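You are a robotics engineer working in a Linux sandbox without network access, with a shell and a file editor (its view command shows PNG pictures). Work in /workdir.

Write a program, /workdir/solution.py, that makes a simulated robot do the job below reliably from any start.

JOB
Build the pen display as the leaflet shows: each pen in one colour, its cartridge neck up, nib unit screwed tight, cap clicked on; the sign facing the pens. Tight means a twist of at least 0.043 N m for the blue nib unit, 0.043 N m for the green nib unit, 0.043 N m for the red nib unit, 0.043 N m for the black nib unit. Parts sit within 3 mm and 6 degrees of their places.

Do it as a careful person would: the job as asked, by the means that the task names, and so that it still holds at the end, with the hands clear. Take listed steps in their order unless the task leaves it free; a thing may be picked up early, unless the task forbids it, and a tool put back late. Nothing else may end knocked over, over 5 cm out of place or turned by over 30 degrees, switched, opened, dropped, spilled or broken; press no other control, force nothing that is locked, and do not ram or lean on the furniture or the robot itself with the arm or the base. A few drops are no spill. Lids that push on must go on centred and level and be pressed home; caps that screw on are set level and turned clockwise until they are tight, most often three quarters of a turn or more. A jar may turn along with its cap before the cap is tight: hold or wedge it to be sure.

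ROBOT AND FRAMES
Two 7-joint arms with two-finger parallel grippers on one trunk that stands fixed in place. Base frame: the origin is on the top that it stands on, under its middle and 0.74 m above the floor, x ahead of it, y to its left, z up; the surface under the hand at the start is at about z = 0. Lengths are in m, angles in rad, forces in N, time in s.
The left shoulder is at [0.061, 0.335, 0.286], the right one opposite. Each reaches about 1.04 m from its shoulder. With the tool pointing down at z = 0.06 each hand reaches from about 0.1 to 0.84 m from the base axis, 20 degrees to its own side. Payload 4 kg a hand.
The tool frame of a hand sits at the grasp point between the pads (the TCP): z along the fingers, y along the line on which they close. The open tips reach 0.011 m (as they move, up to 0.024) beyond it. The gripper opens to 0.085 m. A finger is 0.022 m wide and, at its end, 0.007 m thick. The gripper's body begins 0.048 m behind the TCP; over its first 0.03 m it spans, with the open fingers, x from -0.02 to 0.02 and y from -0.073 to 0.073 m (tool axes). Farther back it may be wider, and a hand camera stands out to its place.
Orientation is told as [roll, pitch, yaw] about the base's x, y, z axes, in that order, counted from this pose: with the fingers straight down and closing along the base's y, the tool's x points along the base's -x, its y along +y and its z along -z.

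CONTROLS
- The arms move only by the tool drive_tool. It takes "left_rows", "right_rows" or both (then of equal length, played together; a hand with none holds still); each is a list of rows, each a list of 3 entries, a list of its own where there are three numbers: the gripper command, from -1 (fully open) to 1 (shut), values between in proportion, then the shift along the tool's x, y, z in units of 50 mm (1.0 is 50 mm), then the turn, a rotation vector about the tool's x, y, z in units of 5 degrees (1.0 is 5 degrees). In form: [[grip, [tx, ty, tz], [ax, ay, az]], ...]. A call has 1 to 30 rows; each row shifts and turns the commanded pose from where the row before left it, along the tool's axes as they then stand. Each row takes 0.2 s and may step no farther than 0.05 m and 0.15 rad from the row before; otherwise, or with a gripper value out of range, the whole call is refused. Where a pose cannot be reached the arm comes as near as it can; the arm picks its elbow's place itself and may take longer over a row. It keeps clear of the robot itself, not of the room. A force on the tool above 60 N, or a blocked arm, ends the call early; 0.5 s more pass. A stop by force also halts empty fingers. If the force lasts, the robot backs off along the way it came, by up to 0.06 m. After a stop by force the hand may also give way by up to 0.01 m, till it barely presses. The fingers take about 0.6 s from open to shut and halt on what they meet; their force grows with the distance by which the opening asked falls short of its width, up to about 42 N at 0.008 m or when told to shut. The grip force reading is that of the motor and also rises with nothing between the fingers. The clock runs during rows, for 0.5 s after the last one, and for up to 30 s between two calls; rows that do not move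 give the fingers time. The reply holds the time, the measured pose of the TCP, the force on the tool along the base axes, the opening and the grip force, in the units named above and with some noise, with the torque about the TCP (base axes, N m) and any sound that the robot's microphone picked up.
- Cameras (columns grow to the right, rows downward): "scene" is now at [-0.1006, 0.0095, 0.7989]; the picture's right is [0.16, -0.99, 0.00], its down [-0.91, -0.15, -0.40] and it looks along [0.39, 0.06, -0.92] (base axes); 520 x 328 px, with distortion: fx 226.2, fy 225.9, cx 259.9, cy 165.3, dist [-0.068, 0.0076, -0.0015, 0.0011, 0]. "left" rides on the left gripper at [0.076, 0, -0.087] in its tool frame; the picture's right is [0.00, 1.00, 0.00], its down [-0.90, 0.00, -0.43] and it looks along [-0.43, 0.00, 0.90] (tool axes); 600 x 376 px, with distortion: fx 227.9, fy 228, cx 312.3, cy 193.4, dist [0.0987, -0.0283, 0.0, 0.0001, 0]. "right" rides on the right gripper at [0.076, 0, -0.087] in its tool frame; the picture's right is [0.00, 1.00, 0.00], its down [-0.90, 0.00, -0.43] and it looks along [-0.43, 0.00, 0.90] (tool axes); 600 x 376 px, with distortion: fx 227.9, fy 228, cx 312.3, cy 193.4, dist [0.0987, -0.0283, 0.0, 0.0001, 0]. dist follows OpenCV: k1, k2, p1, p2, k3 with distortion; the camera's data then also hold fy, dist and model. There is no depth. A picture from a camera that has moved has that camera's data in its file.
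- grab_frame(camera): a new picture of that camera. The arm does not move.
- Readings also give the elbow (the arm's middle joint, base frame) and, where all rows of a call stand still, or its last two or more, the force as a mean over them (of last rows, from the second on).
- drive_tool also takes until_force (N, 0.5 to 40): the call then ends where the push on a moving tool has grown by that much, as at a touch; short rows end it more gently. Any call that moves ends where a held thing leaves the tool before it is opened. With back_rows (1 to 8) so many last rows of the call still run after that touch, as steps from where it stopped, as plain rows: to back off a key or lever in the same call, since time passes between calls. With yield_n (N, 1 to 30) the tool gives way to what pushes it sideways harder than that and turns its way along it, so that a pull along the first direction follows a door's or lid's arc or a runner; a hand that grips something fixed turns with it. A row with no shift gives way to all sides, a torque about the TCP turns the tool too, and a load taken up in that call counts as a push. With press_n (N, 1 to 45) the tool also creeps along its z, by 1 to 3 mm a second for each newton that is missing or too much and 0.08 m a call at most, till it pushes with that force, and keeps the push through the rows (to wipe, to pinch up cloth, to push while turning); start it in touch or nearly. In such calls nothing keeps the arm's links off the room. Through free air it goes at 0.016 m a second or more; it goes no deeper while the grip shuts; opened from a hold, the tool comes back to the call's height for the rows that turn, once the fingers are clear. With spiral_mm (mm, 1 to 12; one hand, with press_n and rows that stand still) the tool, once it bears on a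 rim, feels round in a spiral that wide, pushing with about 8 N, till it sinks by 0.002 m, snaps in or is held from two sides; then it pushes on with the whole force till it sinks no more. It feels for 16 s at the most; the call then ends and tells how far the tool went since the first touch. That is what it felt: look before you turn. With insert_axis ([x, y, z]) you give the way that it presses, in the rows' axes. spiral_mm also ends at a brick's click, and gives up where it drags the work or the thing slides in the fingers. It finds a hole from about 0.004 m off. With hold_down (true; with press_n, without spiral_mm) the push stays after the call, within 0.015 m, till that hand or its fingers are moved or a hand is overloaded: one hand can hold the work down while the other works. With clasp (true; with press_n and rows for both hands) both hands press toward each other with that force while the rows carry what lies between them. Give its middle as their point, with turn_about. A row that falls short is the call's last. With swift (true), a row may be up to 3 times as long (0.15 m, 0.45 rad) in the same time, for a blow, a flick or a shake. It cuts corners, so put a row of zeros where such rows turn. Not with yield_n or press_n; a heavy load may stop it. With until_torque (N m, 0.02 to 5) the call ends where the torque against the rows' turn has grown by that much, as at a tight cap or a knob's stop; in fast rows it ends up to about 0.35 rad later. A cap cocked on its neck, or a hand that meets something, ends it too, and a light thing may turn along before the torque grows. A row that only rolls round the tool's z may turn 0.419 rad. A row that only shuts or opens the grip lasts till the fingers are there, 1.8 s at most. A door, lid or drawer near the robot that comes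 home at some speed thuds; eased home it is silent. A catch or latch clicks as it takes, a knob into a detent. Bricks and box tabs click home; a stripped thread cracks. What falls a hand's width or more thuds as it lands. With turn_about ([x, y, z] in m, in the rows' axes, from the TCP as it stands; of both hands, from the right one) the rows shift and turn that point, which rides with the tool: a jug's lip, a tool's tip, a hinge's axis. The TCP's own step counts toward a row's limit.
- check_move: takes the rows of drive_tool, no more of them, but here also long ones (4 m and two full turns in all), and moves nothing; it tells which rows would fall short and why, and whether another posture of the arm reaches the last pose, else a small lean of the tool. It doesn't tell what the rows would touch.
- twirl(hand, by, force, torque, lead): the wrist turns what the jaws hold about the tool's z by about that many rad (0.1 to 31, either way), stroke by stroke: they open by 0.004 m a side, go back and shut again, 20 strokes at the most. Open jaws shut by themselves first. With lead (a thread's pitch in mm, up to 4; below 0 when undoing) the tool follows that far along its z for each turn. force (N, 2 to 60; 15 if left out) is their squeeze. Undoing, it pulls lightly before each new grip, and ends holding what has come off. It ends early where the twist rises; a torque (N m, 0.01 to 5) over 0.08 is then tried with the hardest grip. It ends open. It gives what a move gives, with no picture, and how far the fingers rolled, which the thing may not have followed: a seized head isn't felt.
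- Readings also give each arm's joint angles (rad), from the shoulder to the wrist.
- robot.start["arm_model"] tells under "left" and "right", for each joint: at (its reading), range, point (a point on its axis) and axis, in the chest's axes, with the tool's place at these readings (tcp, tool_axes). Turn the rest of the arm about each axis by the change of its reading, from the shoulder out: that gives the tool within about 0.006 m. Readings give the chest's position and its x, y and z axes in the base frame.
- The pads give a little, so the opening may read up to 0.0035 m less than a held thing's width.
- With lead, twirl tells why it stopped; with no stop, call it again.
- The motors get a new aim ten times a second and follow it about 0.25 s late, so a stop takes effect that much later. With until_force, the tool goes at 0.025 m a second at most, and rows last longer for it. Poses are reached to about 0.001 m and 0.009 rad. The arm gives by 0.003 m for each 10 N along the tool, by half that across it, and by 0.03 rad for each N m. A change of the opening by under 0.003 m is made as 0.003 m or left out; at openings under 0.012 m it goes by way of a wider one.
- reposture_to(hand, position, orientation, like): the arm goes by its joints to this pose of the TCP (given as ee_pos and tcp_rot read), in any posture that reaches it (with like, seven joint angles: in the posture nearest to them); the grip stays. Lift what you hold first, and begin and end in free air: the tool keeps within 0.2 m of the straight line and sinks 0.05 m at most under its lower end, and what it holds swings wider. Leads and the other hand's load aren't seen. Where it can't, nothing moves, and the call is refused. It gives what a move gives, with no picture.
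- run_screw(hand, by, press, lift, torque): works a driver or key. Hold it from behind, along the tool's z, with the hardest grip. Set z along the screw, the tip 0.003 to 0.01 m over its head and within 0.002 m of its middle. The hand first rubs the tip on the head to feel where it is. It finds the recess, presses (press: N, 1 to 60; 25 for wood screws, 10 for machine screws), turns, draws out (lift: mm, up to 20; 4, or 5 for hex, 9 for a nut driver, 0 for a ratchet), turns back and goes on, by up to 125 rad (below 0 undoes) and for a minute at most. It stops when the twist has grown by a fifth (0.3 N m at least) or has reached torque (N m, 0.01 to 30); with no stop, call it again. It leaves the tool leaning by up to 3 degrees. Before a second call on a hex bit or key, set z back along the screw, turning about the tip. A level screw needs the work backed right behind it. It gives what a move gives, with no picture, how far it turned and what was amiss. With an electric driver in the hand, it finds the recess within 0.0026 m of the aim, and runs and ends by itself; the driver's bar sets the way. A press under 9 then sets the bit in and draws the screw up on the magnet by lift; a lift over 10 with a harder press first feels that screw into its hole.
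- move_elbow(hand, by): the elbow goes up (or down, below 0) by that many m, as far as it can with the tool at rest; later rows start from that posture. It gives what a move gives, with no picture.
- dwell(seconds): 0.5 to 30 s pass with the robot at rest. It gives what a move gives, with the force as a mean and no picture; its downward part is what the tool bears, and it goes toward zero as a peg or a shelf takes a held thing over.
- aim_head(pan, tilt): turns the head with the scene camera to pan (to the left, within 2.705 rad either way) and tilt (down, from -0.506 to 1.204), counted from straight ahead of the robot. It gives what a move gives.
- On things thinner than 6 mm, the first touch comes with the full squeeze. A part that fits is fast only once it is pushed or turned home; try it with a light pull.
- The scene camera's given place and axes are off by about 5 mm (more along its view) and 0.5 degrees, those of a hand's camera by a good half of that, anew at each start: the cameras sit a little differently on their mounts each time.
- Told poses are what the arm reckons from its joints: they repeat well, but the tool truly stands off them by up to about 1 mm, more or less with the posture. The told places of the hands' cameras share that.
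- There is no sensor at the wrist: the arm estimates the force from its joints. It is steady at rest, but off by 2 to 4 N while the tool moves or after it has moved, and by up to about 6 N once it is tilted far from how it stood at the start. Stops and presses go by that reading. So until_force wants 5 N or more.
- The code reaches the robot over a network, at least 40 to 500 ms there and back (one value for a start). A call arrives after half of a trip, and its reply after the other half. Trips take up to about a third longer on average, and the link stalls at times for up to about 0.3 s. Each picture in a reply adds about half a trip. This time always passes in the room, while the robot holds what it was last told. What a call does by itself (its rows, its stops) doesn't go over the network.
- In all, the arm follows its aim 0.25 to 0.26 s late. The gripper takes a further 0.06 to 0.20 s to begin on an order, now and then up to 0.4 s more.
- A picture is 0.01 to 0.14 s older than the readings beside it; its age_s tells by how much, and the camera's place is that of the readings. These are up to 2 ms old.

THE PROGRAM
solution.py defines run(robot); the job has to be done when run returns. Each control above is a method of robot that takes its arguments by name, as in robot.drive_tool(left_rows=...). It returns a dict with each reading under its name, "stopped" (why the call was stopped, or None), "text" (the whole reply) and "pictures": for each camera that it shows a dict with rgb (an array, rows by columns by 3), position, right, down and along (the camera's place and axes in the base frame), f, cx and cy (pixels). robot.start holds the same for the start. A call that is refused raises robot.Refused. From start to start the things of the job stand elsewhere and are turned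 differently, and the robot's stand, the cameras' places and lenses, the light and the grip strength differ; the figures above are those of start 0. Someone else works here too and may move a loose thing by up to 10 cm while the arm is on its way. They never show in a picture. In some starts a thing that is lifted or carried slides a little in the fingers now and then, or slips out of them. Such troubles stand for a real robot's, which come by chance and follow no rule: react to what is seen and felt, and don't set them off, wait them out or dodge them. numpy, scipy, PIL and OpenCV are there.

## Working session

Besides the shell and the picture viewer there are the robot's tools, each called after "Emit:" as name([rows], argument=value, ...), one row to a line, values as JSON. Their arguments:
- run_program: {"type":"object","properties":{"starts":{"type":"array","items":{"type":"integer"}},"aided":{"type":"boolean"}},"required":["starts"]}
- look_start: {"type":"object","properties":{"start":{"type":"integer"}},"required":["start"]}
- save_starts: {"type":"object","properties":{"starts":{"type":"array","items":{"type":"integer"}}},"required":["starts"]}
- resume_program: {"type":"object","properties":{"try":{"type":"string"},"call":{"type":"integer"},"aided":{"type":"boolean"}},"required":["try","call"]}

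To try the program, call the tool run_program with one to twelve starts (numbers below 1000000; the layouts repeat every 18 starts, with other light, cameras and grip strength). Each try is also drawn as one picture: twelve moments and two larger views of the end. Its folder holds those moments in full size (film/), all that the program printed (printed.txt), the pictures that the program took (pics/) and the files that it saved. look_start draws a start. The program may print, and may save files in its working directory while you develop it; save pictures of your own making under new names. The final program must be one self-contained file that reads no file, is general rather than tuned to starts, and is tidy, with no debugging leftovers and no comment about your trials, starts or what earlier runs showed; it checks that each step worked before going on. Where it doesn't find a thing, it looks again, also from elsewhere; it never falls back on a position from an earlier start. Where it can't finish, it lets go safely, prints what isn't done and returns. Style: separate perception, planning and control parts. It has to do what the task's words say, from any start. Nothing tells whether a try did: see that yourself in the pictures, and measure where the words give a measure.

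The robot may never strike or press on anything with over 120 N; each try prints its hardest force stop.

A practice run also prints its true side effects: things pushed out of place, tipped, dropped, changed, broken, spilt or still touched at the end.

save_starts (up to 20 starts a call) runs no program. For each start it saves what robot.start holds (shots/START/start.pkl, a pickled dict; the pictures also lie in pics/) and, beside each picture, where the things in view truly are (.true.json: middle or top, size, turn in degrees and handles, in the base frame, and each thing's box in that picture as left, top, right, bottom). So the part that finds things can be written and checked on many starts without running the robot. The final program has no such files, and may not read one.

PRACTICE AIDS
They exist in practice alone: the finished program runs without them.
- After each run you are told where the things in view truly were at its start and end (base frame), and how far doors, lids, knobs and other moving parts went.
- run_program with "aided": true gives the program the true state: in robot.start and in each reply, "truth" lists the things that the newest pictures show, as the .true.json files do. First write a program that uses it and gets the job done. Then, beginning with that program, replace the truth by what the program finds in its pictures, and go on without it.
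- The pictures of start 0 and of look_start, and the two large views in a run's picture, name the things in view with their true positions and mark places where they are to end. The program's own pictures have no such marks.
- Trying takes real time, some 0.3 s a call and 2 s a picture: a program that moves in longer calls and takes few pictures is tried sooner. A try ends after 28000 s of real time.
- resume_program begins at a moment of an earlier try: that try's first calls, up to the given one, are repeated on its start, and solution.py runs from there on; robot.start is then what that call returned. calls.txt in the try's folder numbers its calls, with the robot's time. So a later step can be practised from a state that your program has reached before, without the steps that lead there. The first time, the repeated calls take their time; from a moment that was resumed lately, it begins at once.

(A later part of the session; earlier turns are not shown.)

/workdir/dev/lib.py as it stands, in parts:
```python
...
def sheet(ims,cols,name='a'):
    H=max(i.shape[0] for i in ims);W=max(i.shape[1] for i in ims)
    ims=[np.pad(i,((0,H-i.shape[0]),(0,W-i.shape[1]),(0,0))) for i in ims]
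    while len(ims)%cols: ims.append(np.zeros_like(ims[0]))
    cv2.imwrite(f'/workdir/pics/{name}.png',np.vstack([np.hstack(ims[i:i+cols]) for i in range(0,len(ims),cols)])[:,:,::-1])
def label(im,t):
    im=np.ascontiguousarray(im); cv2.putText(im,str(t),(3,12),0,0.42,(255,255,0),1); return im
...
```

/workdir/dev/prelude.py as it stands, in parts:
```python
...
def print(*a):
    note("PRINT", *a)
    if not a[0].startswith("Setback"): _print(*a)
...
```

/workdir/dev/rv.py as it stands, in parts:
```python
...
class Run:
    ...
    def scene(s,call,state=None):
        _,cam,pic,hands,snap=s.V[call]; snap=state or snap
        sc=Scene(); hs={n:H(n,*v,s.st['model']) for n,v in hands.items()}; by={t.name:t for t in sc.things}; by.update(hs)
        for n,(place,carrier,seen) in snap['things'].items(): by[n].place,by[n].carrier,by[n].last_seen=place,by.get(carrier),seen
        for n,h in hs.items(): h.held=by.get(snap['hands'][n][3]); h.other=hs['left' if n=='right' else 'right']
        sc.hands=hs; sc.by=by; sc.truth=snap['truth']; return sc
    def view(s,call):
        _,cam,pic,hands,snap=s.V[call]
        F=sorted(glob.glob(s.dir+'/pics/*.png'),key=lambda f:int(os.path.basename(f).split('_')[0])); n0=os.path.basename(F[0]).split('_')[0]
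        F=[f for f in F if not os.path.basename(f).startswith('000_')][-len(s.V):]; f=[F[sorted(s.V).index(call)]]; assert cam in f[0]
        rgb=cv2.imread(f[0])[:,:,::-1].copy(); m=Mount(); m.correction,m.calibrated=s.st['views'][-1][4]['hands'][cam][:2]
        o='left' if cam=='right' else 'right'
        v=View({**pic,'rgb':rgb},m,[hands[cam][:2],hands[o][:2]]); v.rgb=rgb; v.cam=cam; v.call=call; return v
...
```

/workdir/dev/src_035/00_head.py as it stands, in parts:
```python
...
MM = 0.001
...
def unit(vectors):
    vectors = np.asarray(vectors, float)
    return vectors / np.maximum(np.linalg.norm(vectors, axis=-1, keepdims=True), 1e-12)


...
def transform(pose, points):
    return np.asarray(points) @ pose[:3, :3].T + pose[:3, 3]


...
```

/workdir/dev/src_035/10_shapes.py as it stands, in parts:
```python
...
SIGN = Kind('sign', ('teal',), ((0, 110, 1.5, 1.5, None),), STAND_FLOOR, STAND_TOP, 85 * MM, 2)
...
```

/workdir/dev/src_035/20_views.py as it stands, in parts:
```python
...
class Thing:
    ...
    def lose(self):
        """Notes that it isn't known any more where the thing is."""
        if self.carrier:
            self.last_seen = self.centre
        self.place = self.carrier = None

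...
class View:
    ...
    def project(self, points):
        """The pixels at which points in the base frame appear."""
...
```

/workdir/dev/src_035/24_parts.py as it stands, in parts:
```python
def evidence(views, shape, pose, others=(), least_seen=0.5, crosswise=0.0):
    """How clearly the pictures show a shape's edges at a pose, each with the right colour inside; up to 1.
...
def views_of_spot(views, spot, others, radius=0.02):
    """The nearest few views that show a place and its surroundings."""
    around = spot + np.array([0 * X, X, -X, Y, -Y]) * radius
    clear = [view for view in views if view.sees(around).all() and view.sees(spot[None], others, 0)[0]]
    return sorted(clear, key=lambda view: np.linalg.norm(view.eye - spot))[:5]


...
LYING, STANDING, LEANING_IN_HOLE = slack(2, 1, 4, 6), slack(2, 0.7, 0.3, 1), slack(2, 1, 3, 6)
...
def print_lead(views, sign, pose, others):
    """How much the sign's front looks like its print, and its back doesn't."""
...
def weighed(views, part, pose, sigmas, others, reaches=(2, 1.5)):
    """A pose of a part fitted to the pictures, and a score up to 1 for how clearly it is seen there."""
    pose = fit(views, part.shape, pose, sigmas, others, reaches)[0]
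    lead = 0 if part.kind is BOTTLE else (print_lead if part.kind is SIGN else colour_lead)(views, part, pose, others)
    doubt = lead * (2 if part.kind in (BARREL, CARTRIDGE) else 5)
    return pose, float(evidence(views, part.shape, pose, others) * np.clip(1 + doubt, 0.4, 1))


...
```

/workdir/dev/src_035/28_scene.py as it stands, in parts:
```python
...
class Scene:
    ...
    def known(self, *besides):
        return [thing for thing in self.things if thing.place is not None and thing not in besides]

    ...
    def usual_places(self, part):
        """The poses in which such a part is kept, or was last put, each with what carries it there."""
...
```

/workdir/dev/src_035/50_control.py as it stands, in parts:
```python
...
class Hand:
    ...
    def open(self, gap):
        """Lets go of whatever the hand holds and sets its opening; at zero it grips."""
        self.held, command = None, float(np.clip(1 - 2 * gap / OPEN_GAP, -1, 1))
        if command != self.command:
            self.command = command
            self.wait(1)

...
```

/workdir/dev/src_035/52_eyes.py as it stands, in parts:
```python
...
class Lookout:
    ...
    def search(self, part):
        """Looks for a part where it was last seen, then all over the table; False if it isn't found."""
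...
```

Emit:
run_program(starts=[181,182,183,184,185,186,187,188,190,191,194,207], aided=false)

```text
start 181: the program ran to its end; ended at 2572 s after 1621 calls; force stops 0; side effects: none; picture: runs/035_start181/film.png
truly, at the start (base frame, m): pen stand middle [0.198, 0.124, 0.015], turned 5.0 degrees; blue pen barrel middle [0.235, 0.305, 0.049], turned -90.0 degrees; blue ink cartridge middle [0.183, 0.355, 0.043], turned -90.0 degrees; green pen barrel middle [0.235, 0.405, 0.049], turned -90.0 degrees; red pen barrel middle [0.235, 0.255, 0.049], turned -90.0 degrees; red ink cartridge middle [0.183, 0.405, 0.043], turned -90.0 degrees; black pen barrel middle [0.235, 0.355, 0.049], turned -90.0 degrees; purple ink bottle middle [0.307, -0.211, 0.041], turned -153.0 degrees; orange ink bottle middle [0.357, -0.099, 0.016], turned 90.0 degrees; pen sign middle [0.293, 0.33, 0.061], turned -90.0 degrees; blue nib unit middle [0.317, -0.301, 0.018], turned 29.0 degrees; blue pen cap middle [0.191, -0.112, 0.021], turned 42.0 degrees; green nib unit middle [0.181, -0.258, 0.018], turned -128.0 degrees; green pen cap middle [0.159, -0.17, 0.021], turned 127.0 degrees; red nib unit middle [0.271, -0.063, 0.006], turned -127.0 degrees; red pen cap middle [0.275, -0.318, 0.017], turned -41.0 degrees
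truly, at the end (base frame, m): pen stand middle [0.198, 0.124, 0.015], turned 5.0 degrees; blue pen barrel middle [0.129, 0.088, 0.051], turned -118.0 degrees; green pen barrel middle [0.177, 0.092, 0.051], turned 123.0 degrees; red pen barrel middle [0.225, 0.096, 0.051], turned -58.0 degrees; black pen barrel middle [0.273, 0.1, 0.051], turned -58.0 degrees; purple ink bottle middle [0.111, 0.144, 0.037], turned -148.0 degrees; orange ink bottle middle [0.28, 0.157, 0.037], turned -124.0 degrees; pen sign middle [0.196, 0.159, 0.063], turned 5.0 degrees; blue nib unit middle [0.129, 0.088, 0.112], turned -37.0 degrees; blue pen cap middle [0.129, 0.088, 0.124], turned -70.0 degrees; green nib unit middle [0.177, 0.092, 0.112], turned 40.0 degrees; green pen cap middle [0.177, 0.092, 0.124], turned -42.0 degrees; red nib unit middle [0.225, 0.096, 0.112], turned 83.0 degrees; red pen cap middle [0.225, 0.096, 0.124], turned -84.0 degrees; black nib unit middle [0.273, 0.1, 0.112], turned -97.0 degrees; black pen cap middle [0.273, 0.1, 0.124], turned -15.0 degrees
The display is built.

start 182: the program ran to its end; ended at 2623 s after 1669 calls; force stops 0; side effects: none; picture: runs/035_start182/film.png
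truly, at the start (base frame, m): pen stand middle [0.224, -0.131, 0.015], turned 14.0 degrees; blue pen barrel middle [0.285, 0.105, 0.049], turned -90.0 degrees; blue ink cartridge middle [0.233, 0.155, 0.043], turned -90.0 degrees; green pen barrel middle [0.285, 0.205, 0.049], turned -90.0 degrees; green ink cartridge middle [0.233, 0.055, 0.043], turned -90.0 degrees; red pen barrel middle [0.285, 0.055, 0.049], turned -90.0 degrees; red ink cartridge middle [0.233, 0.205, 0.043], turned -90.0 degrees; black pen barrel middle [0.285, 0.155, 0.049], turned -90.0 degrees; black ink cartridge middle [0.233, 0.105, 0.043], turned -90.0 degrees; purple ink bottle middle [0.346, -0.435, 0.041], turned -80.0 degrees; orange ink bottle middle [0.338, -0.35, 0.041], turned -90.0 degrees; pen sign middle [0.343, 0.13, 0.061], turned -90.0 degrees; blue nib unit middle [0.359, -0.525, 0.006], turned -111.0 degrees; blue pen cap middle [0.285, -0.375, 0.036], turned 90.0 degrees; green nib unit middle [0.374, -0.284, 0.006], turned -65.0 degrees; green pen cap middle [0.306, -0.307, 0.021], turned 62.0 degrees
truly, at the end (base frame, m): pen stand middle [0.224, -0.131, 0.015], turned 14.0 degrees; blue pen barrel middle [0.162, -0.177, 0.051], turned -108.0 degrees; green pen barrel middle [0.208, -0.166, 0.051], turned -109.0 degrees; red pen barrel middle [0.255, -0.155, 0.051], turned -109.0 degrees; black pen barrel middle [0.301, -0.143, 0.051], turned -109.0 degrees; purple ink bottle middle [0.136, -0.126, 0.037], turned 88.0 degrees; orange ink bottle middle [0.3, -0.086, 0.037], turned 76.0 degrees; pen sign middle [0.218, -0.099, 0.063], turned 14.0 degrees; blue nib unit middle [0.162, -0.177, 0.112], turned 149.0 degrees; blue pen cap middle [0.162, -0.177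, 0.124], turned 48.0 degrees; green nib unit middle [0.208, -0.166, 0.112], turned -29.0 degrees; green pen cap middle [0.208, -0.166, 0.124], turned -41.0 degrees; red nib unit middle [0.255, -0.155, 0.112], turned 135.0 degrees; red pen cap middle [0.255, -0.155, 0.124], turned -89.0 degrees; black nib unit middle [0.301, -0.143, 0.112], turned 15.0 degrees; black pen cap middle [0.301, -0.143, 0.124], turned 32.0 degrees
The display is built.

start 183: the program ran to its end; ended at 2462 s after 1460 calls; force stops 0; side effects: none; picture: runs/035_start183/film.png
truly, at the start (base frame, m): pen stand middle [0.288, -0.171, 0.015], turned -1.0 degrees; blue pen barrel middle [0.335, 0.055, 0.049], turned -90.0 degrees; blue ink cartridge middle [0.283, 0.105, 0.043], turned -90.0 degrees; green pen barrel middle [0.335, 0.155, 0.049], turned -90.0 degrees; green ink cartridge middle [0.283, 0.005, 0.043], turned -90.0 degrees; red pen barrel middle [0.335, 0.005, 0.049], turned -90.0 degrees; red ink cartridge middle [0.283, 0.155, 0.043], turned -90.0 degrees; black pen barrel middle [0.335, 0.105, 0.049], turned -90.0 degrees; black ink cartridge middle [0.283, 0.055, 0.043], turned -90.0 degrees; purple ink bottle middle [0.268, -0.552, 0.041], turned -152.0 degrees; orange ink bottle middle [0.383, -0.365, 0.041], turned -103.0 degrees; pen sign middle [0.393, 0.08, 0.061], turned -90.0 degrees; blue nib unit middle [0.351, -0.313, 0.006], turned -131.0 degrees; blue pen cap middle [0.319, -0.417, 0.021], turned 145.0 degrees; green nib unit middle [0.299, -0.461, 0.018], turned -136.0 degrees; green pen cap middle [0.335, -0.375, 0.036], turned 90.0 degrees
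truly, at the end (base frame, m): pen stand middle [0.288, -0.171, 0.015], turned -1.0 degrees; blue pen barrel middle [0.215, -0.2, 0.051], turned -123.0 degrees; green pen barrel middle [0.263, -0.201, 0.051], turned -64.0 degrees; red pen barrel middle [0.311, -0.201, 0.051], turned 117.0 degrees; black pen barrel middle [0.359, -0.202, 0.051], turned -63.0 degrees; purple ink bottle middle [0.203, -0.142, 0.037], turned -123.0 degrees; orange ink bottle middle [0.374, -0.145, 0.037], turned 76.0 degrees; pen sign middle [0.289, -0.136, 0.063], turned -2.0 degrees; blue nib unit middle [0.215, -0.2, 0.112], turned 47.0 degrees; blue pen cap middle [0.215, -0.2, 0.124], turned -47.0 degrees; green nib unit middle [0.263, -0.201, 0.112], turned -83.0 degrees; green pen cap middle [0.263, -0.201, 0.124], turned -30.0 degrees; red nib unit middle [0.311, -0.201, 0.112], turned 37.0 degrees; red pen cap middle [0.311, -0.201, 0.124], turned -77.0 degrees; black nib unit middle [0.359, -0.202, 0.112], turned -29.0 degrees; black pen cap middle [0.359, -0.202, 0.124], turned -107.0 degrees
The display is built.

start 184: the program ran to its end; ended at 2696 s after 1517 calls; force stops 0; side effects: none; picture: runs/035_start184/film.png
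truly, at the start (base frame, m): pen stand middle [0.264, -0.149, 0.015], turned -161.0 degrees; blue pen barrel middle [0.342, 0.047, 0.049], turned -92.0 degrees; green pen barrel middle [0.346, 0.147, 0.049], turned -92.0 degrees; red pen barrel middle [0.341, -0.003, 0.049], turned -92.0 degrees; black pen barrel middle [0.344, 0.097, 0.049], turned -92.0 degrees; purple ink bottle middle [0.206, -0.365, 0.016], turned -92.0 degrees; orange ink bottle middle [0.459, -0.356, 0.028], turned -26.0 degrees; pen sign middle [0.401, 0.07, 0.061], turned -92.0 degrees; blue nib unit middle [0.234, -0.462, 0.006], turned -149.0 degrees; blue pen cap middle [0.358, -0.293, 0.009], turned -80.0 degrees; green nib unit middle [0.412, -0.413, 0.018], turned 19.0 degrees; green pen cap middle [0.262, -0.506, 0.021], turned 4.0 degrees; red nib unit middle [0.402, -0.573, 0.006], turned -63.0 degrees; red pen cap middle [0.277, -0.544, 0.021], turned 91.0 degrees; black nib unit middle [0.356, -0.581, 0.006], turned -30.0 degrees; black pen cap middle [0.335, -0.475, 0.036], turned 90.0 degrees
truly, at the end (base frame, m): pen stand middle [0.264, -0.149, 0.015], turned -161.0 degrees; blue pen barrel middle [0.323, -0.098, 0.051], turned -105.0 degrees; green pen barrel middle [0.277, -0.113, 0.051], turned -104.0 degrees; red pen barrel middle [0.232, -0.129, 0.051], turned 137.0 degrees; black pen barrel middle [0.186, -0.144, 0.051], turned -103.0 degrees; purple ink bottle middle [0.352, -0.147, 0.037], turned 166.0 degrees; orange ink bottle middle [0.192, -0.202, 0.037], turned 127.0 degrees; pen sign middle [0.275, -0.181, 0.063], turned -161.0 degrees; blue nib unit middle [0.323, -0.098, 0.112], turned 42.0 degrees; blue pen cap middle [0.323, -0.098, 0.124], turned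 -122.0 degrees; green nib unit middle [0.277, -0.113, 0.112], turned -65.0 degrees; green pen cap middle [0.277, -0.113, 0.124], turned -26.0 degrees; red nib unit middle [0.232, -0.129, 0.112], turned 28.0 degrees; red pen cap middle [0.232, -0.129, 0.124], turned -2.0 degrees; black nib unit middle [0.186, -0.144, 0.112], turned 176.0 degrees; black pen cap middle [0.186, -0.144, 0.124], turned 109.0 degrees
The display is built.

start 185: the program ran to its end; ended at 2559 s after 1585 calls; force stops 0; side effects: none; picture: runs/035_start185/film.png
truly, at the start (base frame, m): pen stand middle [0.277, -0.066, 0.015], turned 15.0 degrees; blue pen barrel middle [0.335, 0.155, 0.049], turned -90.0 degrees; green pen barrel middle [0.335, 0.255, 0.049], turned -90.0 degrees; red pen barrel middle [0.335, 0.105, 0.049], turned -90.0 degrees; black pen barrel middle [0.335, 0.205, 0.049], turned -90.0 degrees; purple ink bottle middle [0.388, -0.4, 0.041], turned -90.0 degrees; orange ink bottle middle [0.388, -0.3, 0.041], turned -90.0 degrees; pen sign middle [0.393, 0.18, 0.061], turned -90.0 degrees; blue nib unit middle [0.393, -0.506, 0.006], turned -64.0 degrees; blue pen cap middle [0.301, -0.305, 0.021], turned 72.0 degrees; green nib unit middle [0.242, -0.455, 0.006], turned -112.0 degrees; green pen cap middle [0.373, -0.355, 0.021], turned -69.0 degrees; red nib unit middle [0.255, -0.212, 0.006], turned 139.0 degrees; red pen cap middle [0.407, -0.345, 0.021], turned 175.0 degrees; black nib unit middle [0.365, -0.205, 0.006], turned -127.0 degrees; black pen cap middle [0.23, -0.419, 0.009], turned -138.0 degrees
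truly, at the end (base frame, m): pen stand middle [0.277, -0.066, 0.015], turned 16.0 degrees; blue pen barrel middle [0.216, -0.114, 0.051], turned -108.0 degrees; green pen barrel middle [0.262, -0.101, 0.051], turned -107.0 degrees; red pen barrel middle [0.308, -0.089, 0.051], turned -107.0 degrees; black pen barrel middle [0.354, -0.076, 0.051], turned -107.0 degrees; purple ink bottle middle [0.187, -0.063, 0.037], turned -46.0 degrees; orange ink bottle middle [0.351, -0.017, 0.037], turned -135.0 degrees; pen sign middle [0.267, -0.03, 0.063], turned 16.0 degrees; blue nib unit middle [0.216, -0.114, 0.112], turned -2.0 degrees; blue pen cap middle [0.216, -0.114, 0.124], turned -59.0 degrees; green nib unit middle [0.262, -0.101, 0.112], turned -29.0 degrees; green pen cap middle [0.262, -0.101, 0.124], turned -30.0 degrees; red nib unit middle [0.308, -0.089, 0.112], turned 151.0 degrees; red pen cap middle [0.308, -0.089, 0.124], turned -30.0 degrees; black nib unit middle [0.354, -0.076, 0.112], turned -64.0 degrees; black pen cap middle [0.354, -0.076, 0.124], turned 151.0 degrees
The display is built.

start 186: the program ran to its end; ended at 2556 s after 1449 calls; force stops 0; side effects: none; picture: runs/035_start186/film.png
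truly, at the start (base frame, m): pen stand middle [0.273, -0.141, 0.015], turned -25.0 degrees; blue pen barrel middle [0.335, 0.105, 0.049], turned -90.0 degrees; blue ink cartridge middle [0.283, 0.155, 0.043], turned -90.0 degrees; green pen barrel middle [0.335, 0.205, 0.049], turned -90.0 degrees; green ink cartridge middle [0.283, 0.055, 0.043], turned -90.0 degrees; red pen barrel middle [0.335, 0.055, 0.049], turned -90.0 degrees; red ink cartridge middle [0.283, 0.205, 0.043], turned -90.0 degrees; black pen barrel middle [0.335, 0.155, 0.049], turned -90.0 degrees; black ink cartridge middle [0.283, 0.105, 0.043], turned -90.0 degrees; purple ink bottle middle [0.405, -0.548, 0.016], turned -180.0 degrees; orange ink bottle middle [0.414, -0.327, 0.041], turned -132.0 degrees; pen sign middle [0.393, 0.13, 0.061], turned -90.0 degrees; blue nib unit middle [0.364, -0.359, 0.018], turned 103.0 degrees; blue pen cap middle [0.386, -0.402, 0.021], turned -45.0 degrees; green nib unit middle [0.218, -0.426, 0.006], turned -20.0 degrees; green pen cap middle [0.39, -0.253, 0.009], turned -148.0 degrees
truly, at the end (base frame, m): pen stand middle [0.273, -0.141, 0.015], turned -25.0 degrees; blue pen barrel middle [0.195, -0.138, 0.051], turned -87.0 degrees; green pen barrel middle [0.238, -0.158, 0.051], turned -87.0 degrees; red pen barrel middle [0.282, -0.178, 0.051], turned 93.0 degrees; black pen barrel middle [0.326, -0.198, 0.051], turned 32.0 degrees; purple ink bottle middle [0.207, -0.081, 0.037], turned 38.0 degrees; orange ink bottle middle [0.362, -0.153, 0.037], turned 174.0 degrees; pen sign middle [0.287, -0.109, 0.063], turned -25.0 degrees; blue nib unit middle [0.195, -0.138, 0.112], turned -39.0 degrees; blue pen cap middle [0.195, -0.138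, 0.124], turned -72.0 degrees; green nib unit middle [0.238, -0.158, 0.112], turned 42.0 degrees; green pen cap middle [0.238, -0.158, 0.124], turned 150.0 degrees; red nib unit middle [0.282, -0.178, 0.112], turned -76.0 degrees; red pen cap middle [0.282, -0.178, 0.124], turned -7.0 degrees; black nib unit middle [0.326, -0.198, 0.112], turned 42.0 degrees; black pen cap middle [0.326, -0.198, 0.124], turned -11.0 degrees
The display is built.

start 187: the program ran to its end; ended at 2575 s after 1422 calls; force stops 0; side effects: none; picture: runs/035_start187/film.png
truly, at the start (base frame, m): pen stand middle [0.337, -0.124, 0.015], turned 149.0 degrees; blue pen barrel middle [0.335, 0.105, 0.049], turned -90.0 degrees; blue ink cartridge middle [0.283, 0.155, 0.043], turned -90.0 degrees; green pen barrel middle [0.335, 0.205, 0.049], turned -90.0 degrees; green ink cartridge middle [0.283, 0.055, 0.043], turned -90.0 degrees; red pen barrel middle [0.335, 0.055, 0.049], turned -90.0 degrees; red ink cartridge middle [0.283, 0.205, 0.043], turned -90.0 degrees; black pen barrel middle [0.335, 0.155, 0.049], turned -90.0 degrees; black ink cartridge middle [0.283, 0.105, 0.043], turned -90.0 degrees; purple ink bottle middle [0.388, -0.45, 0.041], turned -90.0 degrees; orange ink bottle middle [0.383, -0.503, 0.041], turned -154.0 degrees; pen sign middle [0.393, 0.13, 0.061], turned -90.0 degrees; blue nib unit middle [0.399, -0.311, 0.018], turned 34.0 degrees; blue pen cap middle [0.384, -0.346, 0.021], turned -3.0 degrees; green nib unit middle [0.396, -0.399, 0.018], turned -18.0 degrees; red nib unit middle [0.332, -0.514, 0.014], turned -94.0 degrees
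truly, at the end (base frame, m): pen stand middle [0.337, -0.124, 0.015], turned 149.0 degrees; blue pen barrel middle [0.414, -0.136, 0.051], turned -32.0 degrees; green pen barrel middle [0.373, -0.111, 0.051], turned -153.0 degrees; red pen barrel middle [0.332, -0.086, 0.051], turned -153.0 degrees; black pen barrel middle [0.29, -0.062, 0.051], turned -93.0 degrees; purple ink bottle middle [0.396, -0.192, 0.037], turned 179.0 degrees; orange ink bottle middle [0.249, -0.104, 0.037], turned -35.0 degrees; pen sign middle [0.32, -0.152, 0.063], turned 149.0 degrees; blue nib unit middle [0.414, -0.136, 0.112], turned -23.0 degrees; blue pen cap middle [0.414, -0.136, 0.124], turned -107.0 degrees; green nib unit middle [0.373, -0.111, 0.112], turned -54.0 degrees; green pen cap middle [0.373, -0.111, 0.124], turned 70.0 degrees; red nib unit middle [0.332, -0.086, 0.112], turned -15.0 degrees; red pen cap middle [0.332, -0.086, 0.124], turned -10.0 degrees; black nib unit middle [0.29, -0.062, 0.112], turned -54.0 degrees; black pen cap middle [0.29, -0.062, 0.124], turned 99.0 degrees
The display is built.

start 188: the program ran to its end; ended at 2492 s after 1571 calls; force stops 0; side effects: none; picture: runs/035_start188/film.png
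truly, at the start (base frame, m): pen stand middle [0.319, -0.027, 0.015], turned 25.0 degrees; blue pen barrel middle [0.335, 0.205, 0.049], turned -90.0 degrees; blue ink cartridge middle [0.283, 0.255, 0.043], turned -90.0 degrees; green pen barrel middle [0.335, 0.305, 0.049], turned -90.0 degrees; green ink cartridge middle [0.283, 0.155, 0.043], turned -90.0 degrees; red pen barrel middle [0.335, 0.155, 0.049], turned -90.0 degrees; red ink cartridge middle [0.283, 0.305, 0.043], turned -90.0 degrees; black pen barrel middle [0.335, 0.255, 0.049], turned -90.0 degrees; black ink cartridge middle [0.283, 0.205, 0.043], turned -90.0 degrees; purple ink bottle middle [0.405, -0.459, 0.016], turned 1.0 degrees; orange ink bottle middle [0.464, -0.263, 0.016], turned 91.0 degrees; pen sign middle [0.393, 0.23, 0.061], turned -90.0 degrees; blue nib unit middle [0.233, -0.346, 0.006], turned -42.0 degrees; blue pen cap middle [0.303, -0.276, 0.021], turned -23.0 degrees; green nib unit middle [0.338, -0.177, 0.012], turned 138.0 degrees; green pen cap middle [0.384, -0.321, 0.021], turned 87.0 degrees
truly, at the end (base frame, m): pen stand middle [0.319, -0.027, 0.015], turned 25.0 degrees; blue pen barrel middle [0.266, -0.085, 0.051], turned -98.0 degrees; green pen barrel middle [0.31, -0.065, 0.051], turned -98.0 degrees; red pen barrel middle [0.353, -0.045, 0.051], turned -97.0 degrees; black pen barrel middle [0.397, -0.025, 0.051], turned -98.0 degrees; purple ink bottle middle [0.23, -0.038, 0.037], turned -170.0 degrees; orange ink bottle middle [0.385, 0.032, 0.037], turned -126.0 degrees; pen sign middle [0.304, 0.004, 0.063], turned -155.0 degrees; blue nib unit middle [0.266, -0.085, 0.112], turned 98.0 degrees; blue pen cap middle [0.266, -0.085,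 0.124], turned -46.0 degrees; green nib unit middle [0.31, -0.065, 0.112], turned -33.0 degrees; green pen cap middle [0.31, -0.065, 0.124], turned -33.0 degrees; red nib unit middle [0.353, -0.045, 0.112], turned 165.0 degrees; red pen cap middle [0.353, -0.045, 0.124], turned 116.0 degrees; black nib unit middle [0.397, -0.025, 0.112], turned -59.0 degrees; black pen cap middle [0.397, -0.025, 0.124], turned 8.0 degrees
The display is built.

start 190: the program ran to its end; ended at 2790 s after 1611 calls; force stops 0; side effects: none; picture: runs/035_start190/film.png
truly, at the start (base frame, m): pen stand middle [0.345, -0.144, 0.015], turned -1.0 degrees; blue pen barrel middle [0.335, 0.155, 0.049], turned -90.0 degrees; blue ink cartridge middle [0.283, 0.205, 0.043], turned -90.0 degrees; green pen barrel middle [0.335, 0.255, 0.049], turned -90.0 degrees; green ink cartridge middle [0.283, 0.105, 0.043], turned -90.0 degrees; red pen barrel middle [0.335, 0.105, 0.049], turned -90.0 degrees; red ink cartridge middle [0.283, 0.255, 0.043], turned -90.0 degrees; black pen barrel middle [0.335, 0.205, 0.049], turned -90.0 degrees; black ink cartridge middle [0.283, 0.155, 0.043], turned -90.0 degrees; purple ink bottle middle [0.376, -0.51, 0.016], turned 1.0 degrees; orange ink bottle middle [0.398, -0.323, 0.041], turned 23.0 degrees; pen sign middle [0.393, 0.18, 0.061], turned -90.0 degrees; blue nib unit middle [0.27, -0.483, 0.006], turned 59.0 degrees; blue pen cap middle [0.33, -0.346, 0.021], turned -142.0 degrees; green nib unit middle [0.29, -0.232, 0.014], turned 110.0 degrees; green pen cap middle [0.31, -0.301, 0.021], turned -121.0 degrees
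truly, at the end (base frame, m): pen stand middle [0.345, -0.144, 0.015], turned -1.0 degrees; blue pen barrel middle [0.272, -0.173, 0.051], turned -63.0 degrees; green pen barrel middle [0.32, -0.173, 0.051], turned -64.0 degrees; red pen barrel middle [0.368, -0.175, 0.051], turned -124.0 degrees; black pen barrel middle [0.416, -0.176, 0.051], turned -64.0 degrees; purple ink bottle middle [0.261, -0.115, 0.037], turned -172.0 degrees; orange ink bottle middle [0.431, -0.12, 0.037], turned -156.0 degrees; pen sign middle [0.345, -0.11, 0.063], turned 179.0 degrees; blue nib unit middle [0.272, -0.173, 0.112], turned 98.0 degrees; blue pen cap middle [0.272, -0.173, 0.124], turned -42.0 degrees; green nib unit middle [0.32, -0.173, 0.112], turned -14.0 degrees; green pen cap middle [0.32, -0.173, 0.124], turned -78.0 degrees; red nib unit middle [0.368, -0.175, 0.112], turned -71.0 degrees; red pen cap middle [0.368, -0.175, 0.124], turned -32.0 degrees; black nib unit middle [0.416, -0.176, 0.112], turned -50.0 degrees; black pen cap middle [0.416, -0.176, 0.124], turned -85.0 degrees
The display is built.

start 191: the program ran to its end; ended at 2275 s after 1432 calls; force stops 0; side effects: none; picture: runs/035_start191/film.png
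truly, at the start (base frame, m): pen stand middle [0.316, -0.116, 0.015], turned 170.0 degrees; blue pen barrel middle [0.335, 0.105, 0.049], turned -90.0 degrees; blue ink cartridge middle [0.283, 0.155, 0.043], turned -90.0 degrees; green pen barrel middle [0.335, 0.205, 0.049], turned -90.0 degrees; green ink cartridge middle [0.283, 0.055, 0.043], turned -90.0 degrees; red pen barrel middle [0.335, 0.055, 0.049], turned -90.0 degrees; red ink cartridge middle [0.283, 0.205, 0.043], turned -90.0 degrees; black pen barrel middle [0.335, 0.155, 0.049], turned -90.0 degrees; black ink cartridge middle [0.283, 0.105, 0.043], turned -90.0 degrees; purple ink bottle middle [0.371, -0.461, 0.041], turned 45.0 degrees; orange ink bottle middle [0.406, -0.389, 0.041], turned -128.0 degrees; pen sign middle [0.393, 0.13, 0.061], turned -90.0 degrees; blue nib unit middle [0.301, -0.357, 0.018], turned -98.0 degrees; blue pen cap middle [0.356, -0.253, 0.009], turned 115.0 degrees; green nib unit middle [0.237, -0.329, 0.006], turned -176.0 degrees; green pen cap middle [0.286, -0.394, 0.021], turned -94.0 degrees
truly, at the end (base frame, m): pen stand middle [0.316, -0.116, 0.015], turned 170.0 degrees; blue pen barrel middle [0.392, -0.099, 0.051], turned -73.0 degrees; green pen barrel middle [0.345, -0.091, 0.051], turned -132.0 degrees; red pen barrel middle [0.298, -0.083, 0.051], turned -73.0 degrees; black pen barrel middle [0.25, -0.074, 0.051], turned -73.0 degrees; purple ink bottle middle [0.395, -0.157, 0.037], turned 65.0 degrees; orange ink bottle middle [0.228, -0.127, 0.037], turned -45.0 degrees; pen sign middle [0.311, -0.151, 0.063], turned 170.0 degrees; blue nib unit middle [0.392, -0.099, 0.112], turned -35.0 degrees; blue pen cap middle [0.392,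 -0.099, 0.124], turned 121.0 degrees; green nib unit middle [0.345, -0.091, 0.112], turned -43.0 degrees; green pen cap middle [0.345, -0.091, 0.124], turned -106.0 degrees; red nib unit middle [0.298, -0.083, 0.112], turned 23.0 degrees; red pen cap middle [0.298, -0.083, 0.124], turned 154.0 degrees; black nib unit middle [0.25, -0.074, 0.112], turned 70.0 degrees; black pen cap middle [0.25, -0.074, 0.124], turned 94.0 degrees
The display is built.

start 194: the program ran to its end; ended at 2566 s after 1614 calls; force stops 0; side effects: none; picture: runs/035_start194/film.png
truly, at the start (base frame, m): pen stand middle [0.335, -0.135, 0.015], turned -90.0 degrees; blue pen barrel middle [0.335, 0.105, 0.049], turned -90.0 degrees; blue ink cartridge middle [0.283, 0.155, 0.043], turned -90.0 degrees; green pen barrel middle [0.335, 0.205, 0.049], turned -90.0 degrees; red pen barrel middle [0.335, 0.055, 0.049], turned -90.0 degrees; red ink cartridge middle [0.283, 0.205, 0.043], turned -90.0 degrees; black pen barrel middle [0.335, 0.155, 0.049], turned -90.0 degrees; purple ink bottle middle [0.412, -0.444, 0.041], turned -84.0 degrees; orange ink bottle middle [0.471, -0.314, 0.016], turned -87.0 degrees; pen sign middle [0.393, 0.13, 0.061], turned -90.0 degrees; blue nib unit middle [0.348, -0.415, 0.018], turned -19.0 degrees; blue pen cap middle [0.273, -0.385, 0.021], turned 33.0 degrees; green nib unit middle [0.423, -0.36, 0.014], turned 19.0 degrees; green pen cap middle [0.353, -0.522, 0.016], turned -123.0 degrees; red nib unit middle [0.41, -0.495, 0.018], turned 79.0 degrees; red pen cap middle [0.267, -0.264, 0.009], turned 60.0 degrees
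truly, at the end (base frame, m): pen stand middle [0.335, -0.135, 0.015], turned -90.0 degrees; blue pen barrel middle [0.305, -0.063, 0.051], turned -90.0 degrees; green pen barrel middle [0.305, -0.111, 0.051], turned -92.0 degrees; red pen barrel middle [0.305, -0.159, 0.051], turned -31.0 degrees; black pen barrel middle [0.305, -0.207, 0.051], turned -92.0 degrees; purple ink bottle middle [0.362, -0.051, 0.037], turned -82.0 degrees; orange ink bottle middle [0.362, -0.219, 0.037], turned -63.0 degrees; pen sign middle [0.37, -0.135, 0.063], turned -90.0 degrees; blue nib unit middle [0.305, -0.063, 0.112], turned -49.0 degrees; blue pen cap middle [0.305, -0.063, 0.124], turned -21.0 degrees; green nib unit middle [0.305, -0.111, 0.112], turned -17.0 degrees; green pen cap middle [0.305, -0.111, 0.124], turned -46.0 degrees; red nib unit middle [0.305, -0.159, 0.112], turned -50.0 degrees; red pen cap middle [0.305, -0.159, 0.124], turned -49.0 degrees; black nib unit middle [0.305, -0.207, 0.112], turned 101.0 degrees; black pen cap middle [0.305, -0.207, 0.124], turned 165.0 degrees
The display is built.

start 207: the program ran to its end; ended at 3499 s after 1869 calls; force stops 0; side effects: none; picture: runs/035_start207/film.png
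truly, at the start (base frame, m): pen stand middle [0.25, 0.027, 0.015], turned 26.0 degrees; blue pen barrel middle [0.294, 0.249, 0.049], turned -94.0 degrees; blue ink cartridge middle [0.245, 0.303, 0.043], turned -94.0 degrees; green pen barrel middle [0.301, 0.348, 0.049], turned -94.0 degrees; green ink cartridge middle [0.238, 0.203, 0.043], turned -94.0 degrees; red pen barrel middle [0.29, 0.199, 0.049], turned -94.0 degrees; red ink cartridge middle [0.249, 0.352, 0.043], turned -94.0 degrees; black pen barrel middle [0.297, 0.299, 0.049], turned -94.0 degrees; black ink cartridge middle [0.242, 0.253, 0.043], turned -94.0 degrees; purple ink bottle middle [0.345, -0.232, 0.041], turned -28.0 degrees; orange ink bottle middle [0.359, -0.148, 0.041], turned -156.0 degrees; pen sign middle [0.353, 0.269, 0.061], turned -94.0 degrees; blue nib unit middle [0.174, -0.247, 0.006], turned 128.0 degrees; blue pen cap middle [0.268, -0.33, 0.021], turned -175.0 degrees; green nib unit middle [0.385, -0.289, 0.006], turned 12.0 degrees; green pen cap middle [0.152, -0.299, 0.009], turned -11.0 degrees
truly, at the end (base frame, m): pen stand middle [0.25, 0.027, 0.015], turned 26.0 degrees; blue pen barrel middle [0.199, -0.031, 0.051], turned -97.0 degrees; green pen barrel middle [0.242, -0.01, 0.051], turned -96.0 degrees; red pen barrel middle [0.285, 0.011, 0.051], turned -97.0 degrees; black pen barrel middle [0.328, 0.032, 0.051], turned -97.0 degrees; purple ink bottle middle [0.162, 0.015, 0.037], turned -42.0 degrees; orange ink bottle middle [0.316, 0.09, 0.037], turned 162.0 degrees; pen sign middle [0.236, 0.059, 0.063], turned 26.0 degrees; blue nib unit middle [0.199, -0.031, 0.112], turned 171.0 degrees; blue pen cap middle [0.199, -0.031, 0.124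], turned -26.0 degrees; green nib unit middle [0.242, -0.01, 0.112], turned -150.0 degrees; green pen cap middle [0.242, -0.01, 0.124], turned 70.0 degrees; red nib unit middle [0.285, 0.011, 0.112], turned -47.0 degrees; red pen cap middle [0.285, 0.011, 0.124], turned -69.0 degrees; black nib unit middle [0.328, 0.032, 0.112], turned -19.0 degrees; black pen cap middle [0.328, 0.032, 0.124], turned -36.0 degrees
The display is built.
```

```bash
cd /workdir && for s in 188 190 186; do echo "## $s"; grep -h "sign" runs/035_start$s/log.txt | cut -c1-150; done; for r in runs/02[0-6]_* runs/03[45]_*; do [ -f $r/log.txt ] && grep -m1 "found teal sign" $r/log.txt | awk -v r=$r '{split(r,a,"start"); printf "%s:%s ", a[2], $6}'; done | fold -w 200
```

```text
## 188
 123  170.3 found teal sign 0.67 at [392.21 230.07  61.63] tilt 1
1517 2416.1 == teal sign 1
1524 2429.1 confirm teal sign True at [392.24 230.32  61.9 ] tilt 0
1525 2429.1 take teal sign left 1.30 4.00 0.00 33.00
1532 2438.5 == teal sign 2
1539 2446.3 inspect teal sign 0.18 d[-1.54  0.3   1.25] r[ 0.09 -0.15  0.07] at [328.67  37.2  296.63] tilt 45
1567 2481.3 seated teal sign 0.36 [-1.39  2.1   0.71] 0.71
## 190
 122  185.8 found teal sign 0.69 at [392.18 179.39  60.32] tilt 1
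1540 2685.2 == teal sign 1
1547 2696.7 confirm teal sign True at [392.59 179.79  60.72] tilt 1
1548 2696.7 take teal sign left 0.94 4.00 0.00 33.00
1555 2708.8 == teal sign 2
1561 2717.2 inspect teal sign 0.20 d[-2.14 -0.14  5.87] r[-0.02 -0.94 -0.08] at [331.02  34.34 294.33] tilt 45
1609 2785.7 seated teal sign 0.24 [ 0.2  -0.62  0.45] 0.16
1609 2785.7 seated teal sign 0.24 [ 0.23 -0.61  0.45] 0.15
1609 2785.7 seated teal sign 0.32 [0.13 3.27 0.45] 0.21
## 186
 122  189.2 found teal sign 0.75 at [393.1  130.56  61.5 ] tilt 0
1385 2458.8 == teal sign 1
1392 2470.7 confirm teal sign True at [392.59 130.49  61.76] tilt 0
1393 2470.7 take teal sign left 0.64 4.00 0.00 33.00
1400 2482.5 == teal sign 2
1407 2491.2 inspect teal sign 0.96 d[ 0.55 -1.09  0.91] r[0.51 0.44 0.02] at [331.2   38.14 297.74] tilt 45
1447 2551.2 seated teal sign 0.62 [-1.03 -0.19 -0.09] 0.40
40:0.56 43:0.75 45:0.69 46:0.73 47:0.68 48:0.66 49:0.65 51:0.80 52:0.72 53:0.75 55:0.72 43:0.67 45:0.70 46:0.74 53:0.75 54:0.64 55:0.73 56:0.77 57:0.74 59:0.73 60:0.73 62:0.73 68:0.67 109:0.70 110:0.7
5 111:0.71 112:0.76 113:0.70 114:0.73 117:0.70 118:0.69 121:0.62 123:0.75 124:0.70 125:0.73 109:0.73 110:0.78 123:0.75 125:0.73 130:0.74 133:0.70 134:0.66 137:0.79 138:0.74 140:0.71 142:0.74 144:0.70 
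145:0.76 147:0.73 148:0.71 149:0.60 150:0.71 153:0.69 154:0.74 156:0.79 157:0.61 158:0.71 161:0.78 163:0.64 164:0.76 168:0.75 169:0.73 170:0.73 171:0.72 173:0.75 174:0.75 175:0.66 177:0.79 178:0.75 18
0:0.70 189:0.69 181:0.72 182:0.74 183:0.59 184:0.74 185:0.75 186:0.75 187:0.78 188:0.67 190:0.69 191:0.79 194:0.73 207:0.73 
```

```bash
cd /workdir && export OMP_NUM_THREADS=1 OPENBLAS_NUM_THREADS=1 && cat > /tmp/sg.py <<'EOF'
exec(open('/workdir/dev/rv.py').read().split("if __name__")[0])
import re
ims=[]
for name in ['035_start188','035_start190','035_start186']:
    r=Run(name); log=open(r.dir+'/log.txt').read()
    c=int(re.search(r'^ *(\d+) .*found teal sign',log,re.M).group(1))
    ks=[k for k in sorted(r.V) if k<=c]; vs=[r.view(k) for k in ks]
    S=r.scene(c); sign=S.by['teal sign']; sign.lose(); others=S.known()
    for pose,carrier in S.usual_places(sign):
        near=views_of_spot(vs,transform(pose,SIGN.length*Z),others,8*MM)
        p,sc=weighed(near,sign,pose,STANDING,others,(3,2,1.5))
        print(name,pose[:3,0].round(1),[v.call for v in near],round(sc,2),'ev',round(evidence(near,sign.shape,p,others),2),'lead',round(print_lead(near,sign,p,others),2),[ (round(unit(v.eye-transform(p,.07*Z))@p[:3,0],2),round(print_lead([v],sign,p,others),2)) for v in near])
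    for v in near:
        x,y=np.clip(v.project(transform(pose,.06*Z)),80,[520,296]).astype(int)
        ims.append(label(cv2.resize(v.rgb[y-80:y+80,x-80:x+80],None,fx=1.5,fy=1.5),f'{name[-3:]} {v.call}'))
sheet(ims,5)
EOF
python /tmp/sg.py
```

```text
035_start188 [-1. -0. -0.] [119, 123, 15, 19, 31] 0.65 ev 0.65 lead 0.0 [(np.float64(-0.02), np.float64(0.0)), (np.float64(0.13), np.float64(0.0)), (np.float64(-0.03), np.float64(0.0)), (np.float64(0.07), np.float64(0.0)), (np.float64(-0.02), np.float64(0.0))]
035_start188 [1. 0. 0.] [119, 123, 15, 19, 31] 0.66 ev 0.66 lead 0.0 [(np.float64(0.01), np.float64(0.0)), (np.float64(-0.14), np.float64(0.0)), (np.float64(0.02), np.float64(0.0)), (np.float64(-0.08), np.float64(0.0)), (np.float64(0.01), np.float64(0.0))]
035_start190 [-1.  0.  0.] [118, 122, 18, 14, 30] 0.65 ev 0.65 lead 0.0 [(np.float64(-0.03), np.float64(0.0)), (np.float64(0.13), np.float64(0.0)), (np.float64(0.06), np.float64(0.0)), (np.float64(-0.03), np.float64(0.0)), (np.float64(-0.02), np.float64(0.0))]
035_start190 [ 1. -0. -0.] [118, 122, 18, 14, 30] 0.69 ev 0.69 lead 0.0 [(np.float64(0.01), np.float64(0.0)), (np.float64(-0.14), np.float64(0.0)), (np.float64(-0.08), np.float64(0.0)), (np.float64(0.01), np.float64(0.0)), (np.float64(0.01), np.float64(0.0))]
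035_start186 [-1. -0. -0.] [122, 118, 114, 17, 13] 0.76 ev 0.76 lead 0.29 [(np.float64(-0.02), np.float64(0.0)), (np.float64(0.12), np.float64(0.0)), (np.float64(0.55), np.float64(0.29)), (np.float64(0.06), np.float64(0.0)), (np.float64(-0.03), np.float64(0.0))]
035_start186 [1. 0. 0.] [122, 118, 114, 17, 13] 0.23 ev 0.57 lead -0.31 [(np.float64(0.01), np.float64(0.0)), (np.float64(-0.12), np.float64(0.0)), (np.float64(-0.56), np.float64(-0.31)), (np.float64(-0.07), np.float64(0.0)), (np.float64(0.02), np.float64(0.0))]
```

View /workdir/pics/a.png

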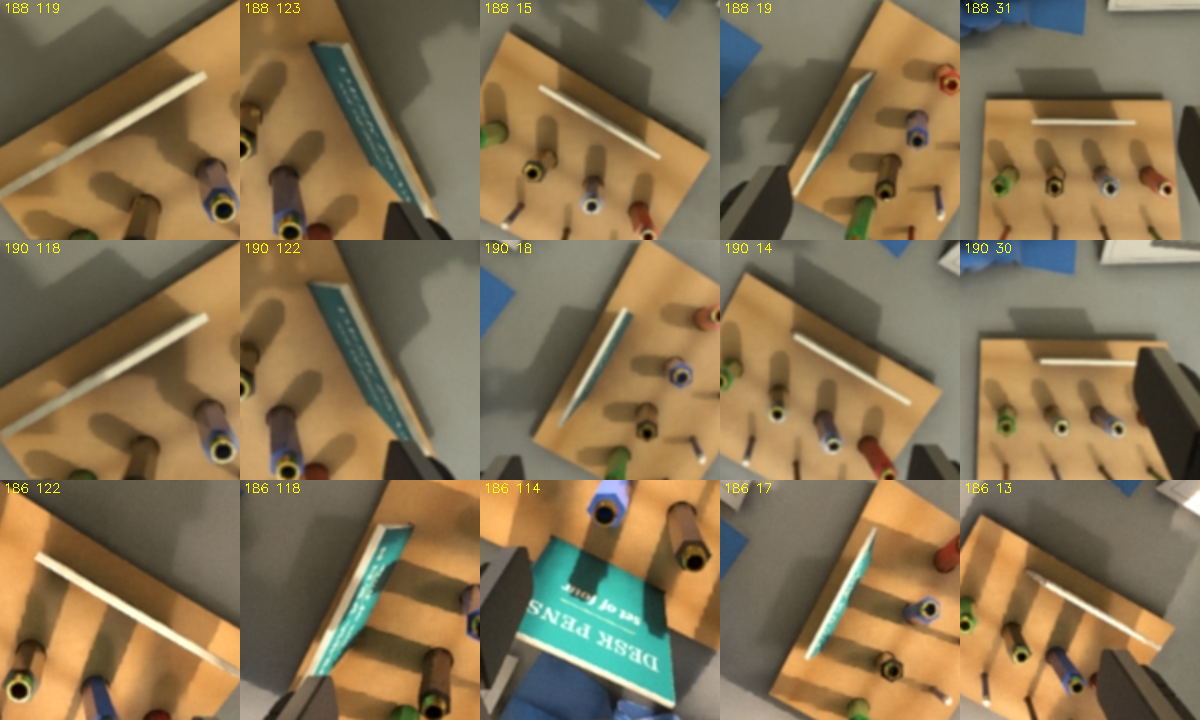

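```bash
cd /workdir && export OMP_NUM_THREADS=1 OPENBLAS_NUM_THREADS=1 && cat > /tmp/sg.py <<'EOF'
exec(open('/workdir/dev/rv.py').read().split("if __name__")[0])
import re
ims=[]
for d in sorted(glob.glob('/workdir/runs/03[45]_*'))+sorted(glob.glob('/workdir/runs/025_*')):
    name=os.path.basename(d); r=Run(name); log=open(r.dir+'/log.txt').read()
    if 'seated teal sign' not in log: continue
    c=int(re.search(r'^ *(\d+) .*found teal sign',log,re.M).group(1))
    vs=[r.view(k) for k in sorted(r.V) if k<=c]
    S=r.scene(c,r.st['states'][min(r.st['states'])]); sign=S.by['teal sign']
    out=f"{name} rack {print_lead(vs,sign,sign.pose,S.known(sign)):5.2f}"
    c=int(re.search(r'^ *(\d+) .*inspect teal sign',log,re.M).group(1)); v=r.view(c); S=r.scene(c); sign=S.by['teal sign']
    out+=f" hand {print_lead([v],sign,sign.pose,()):5.2f} facing {unit(v.eye-sign.centre)@sign.pose[:3,0]:5.2f}"
    c=int(re.findall(r'^ *(\d+) .*seated teal sign',log,re.M)[-1]); ks=[k for k in sorted(r.V) if k<=c][-3:]; vs=[r.view(k) for k in ks]; S=r.scene(c); sign=S.by['teal sign']
    out+=f" check {print_lead(vs,sign,sign.pose,S.known(sign)):5.2f} "+' '.join(f"({unit(w.eye-sign.centre)@sign.pose[:3,0]:.2f} {print_lead([w],sign,sign.pose,S.known(sign)):.2f})" for w in vs)
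    print(out)
    if name[-3:] in('188','190','186'): ims+= [label(cv2.resize(w.rgb,None,fx=.6,fy=.6),f'{name[-3:]} {w.call}') for w in [v]+vs]
sheet(ims,4)
EOF
python /tmp/sg.py
```

```text
034_start164 rack  0.27 hand  0.28 facing -1.00 check  0.20 (0.43 0.08) (0.07 0.00) (-0.43 0.31)
034_start168 rack  0.30 hand  0.21 facing  1.00 check  0.33 (0.41 0.30) (0.11 0.00) (-0.41 0.34)
034_start169 rack  0.30 hand  0.27 facing -1.00 check  0.13 (0.43 0.11) (-0.00 0.00) (-0.43 0.14)
034_start170 rack  0.37 hand  0.28 facing -1.00 check  0.20 (0.45 0.05) (0.03 0.00) (-0.43 0.29)
034_start171 rack  0.31 hand  0.31 facing -1.00 check  0.20 (0.44 0.07) (0.02 0.00) (-0.40 0.27)
034_start173 rack  0.34 hand  0.22 facing -1.00 check  0.13 (0.44 -0.02) (0.05 0.00) (-0.44 0.27)
034_start174 rack  0.31 hand  0.29 facing -1.00 check  0.19 (0.44 0.08) (-0.08 0.00) (-0.44 0.29)
034_start175 rack  0.31 hand  0.21 facing  1.00 check  0.26 (0.44 0.15) (-0.02 0.00) (-0.44 0.36)
034_start177 rack  0.35 hand  0.30 facing  1.00 check  0.18 (0.44 0.06) (-0.03 0.00) (-0.44 0.29)
034_start178 rack  0.31 hand  0.19 facing  1.00 check  0.34 (0.42 0.26) (-0.10 0.00) (-0.43 0.39)
034_start180 rack  0.34 hand  0.27 facing -1.00 check  0.33 (0.42 0.27) (0.01 0.00) (-0.43 0.37)
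034_start189 rack  0.26 hand  0.26 facing -1.00 check  0.09 (0.44 0.09) (0.00 0.00) (-0.13 0.00)
035_start181 rack  0.30 hand  0.18 facing  1.00 check  0.26 (0.45 0.15) (-0.02 0.00) (-0.45 0.35)
035_start182 rack  0.26 hand  0.29 facing -1.00 check  0.18 (0.44 0.05) (0.09 0.00) (-0.43 0.30)
035_start183 rack  0.30 hand  0.25 facing  1.00 check  0.30 (0.44 0.23) (-0.01 0.00) (-0.44 0.35)
035_start184 rack  0.26 hand  0.25 facing -1.00 check  0.22 (0.43 0.08) (0.05 0.00) (-0.44 0.35)
035_start185 rack  0.32 hand  0.22 facing  1.00 check  0.23 (0.43 0.11) (0.06 0.00) (-0.42 0.32)
035_start186 rack  0.31 hand  0.32 facing  1.00 check  0.36 (0.42 0.32) (0.11 0.00) (-0.42 0.38)
035_start187 rack  0.29 hand  0.25 facing -1.00 check  0.14 (0.44 0.04) (-0.01 0.00) (-0.44 0.24)
035_start188 rack -0.28 hand -0.26 facing  1.00 check -0.22 (0.44 -0.33) (0.02 0.00) (-0.42 -0.14)
035_start190 rack -0.25 hand -0.25 facing  1.00 check -0.20 (0.45 -0.32) (0.02 0.00) (-0.45 -0.07)
035_start191 rack  0.35 hand  0.28 facing -1.00 check  0.19 (0.43 0.09) (0.05 0.00) (-0.42 0.28)
035_start194 rack  0.27 hand  0.23 facing  1.00 check  0.33 (0.44 0.28) (0.00 0.00) (-0.44 0.36)
035_start207 rack  0.30 hand  0.29 facing -1.00 check  0.23 (0.43 0.13) (0.03 0.00) (-0.38 0.28)
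025_start110 rack  0.32 hand  0.27 facing -1.00 check  0.18 (0.43 0.03) (0.08 0.00) (-0.42 0.32)
025_start123 rack  0.33 hand  0.24 facing  1.00 check  0.26 (0.45 0.14) (-0.04 0.00) (-0.45 0.35)
025_start125 rack  0.29 hand  0.16 facing -1.00 check  0.27 (0.44 0.17) (0.03 0.00) (-0.44 0.36)
025_start130 rack  0.25 hand  0.24 facing -1.00 check  0.27 (0.42 0.19) (0.04 0.00) (-0.42 0.33)
025_start133 rack  0.26 hand  0.25 facing -1.00 check  0.20 (0.44 0.13) (-0.00 0.00) (-0.44 0.26)
025_start134 rack  0.26 hand  0.26 facing -1.00 check  0.23 (0.44 0.10) (0.02 0.00) (-0.41 0.30)
025_start137 rack  0.35 hand  0.26 facing -1.00 check  0.20 (0.45 0.07) (0.05 0.00) (-0.45 0.31)
025_start138 rack  0.32 hand  0.22 facing -1.00 check  0.20 (0.43 0.10) (-0.08 0.00) (-0.42 0.27)
025_start140 rack  0.28 hand  0.27 facing -1.00 check  0.34 (0.44 0.31) (-0.01 0.00) (-0.44 0.36)
025_start142 rack  0.30 hand  0.27 facing -1.00 check  0.33 (0.42 0.30) (-0.10 0.00) (-0.43 0.34)
025_start144 rack  0.34 hand  0.27 facing -1.00 check  0.28 (0.44 0.16) (0.01 0.00) (-0.44 0.39)
```

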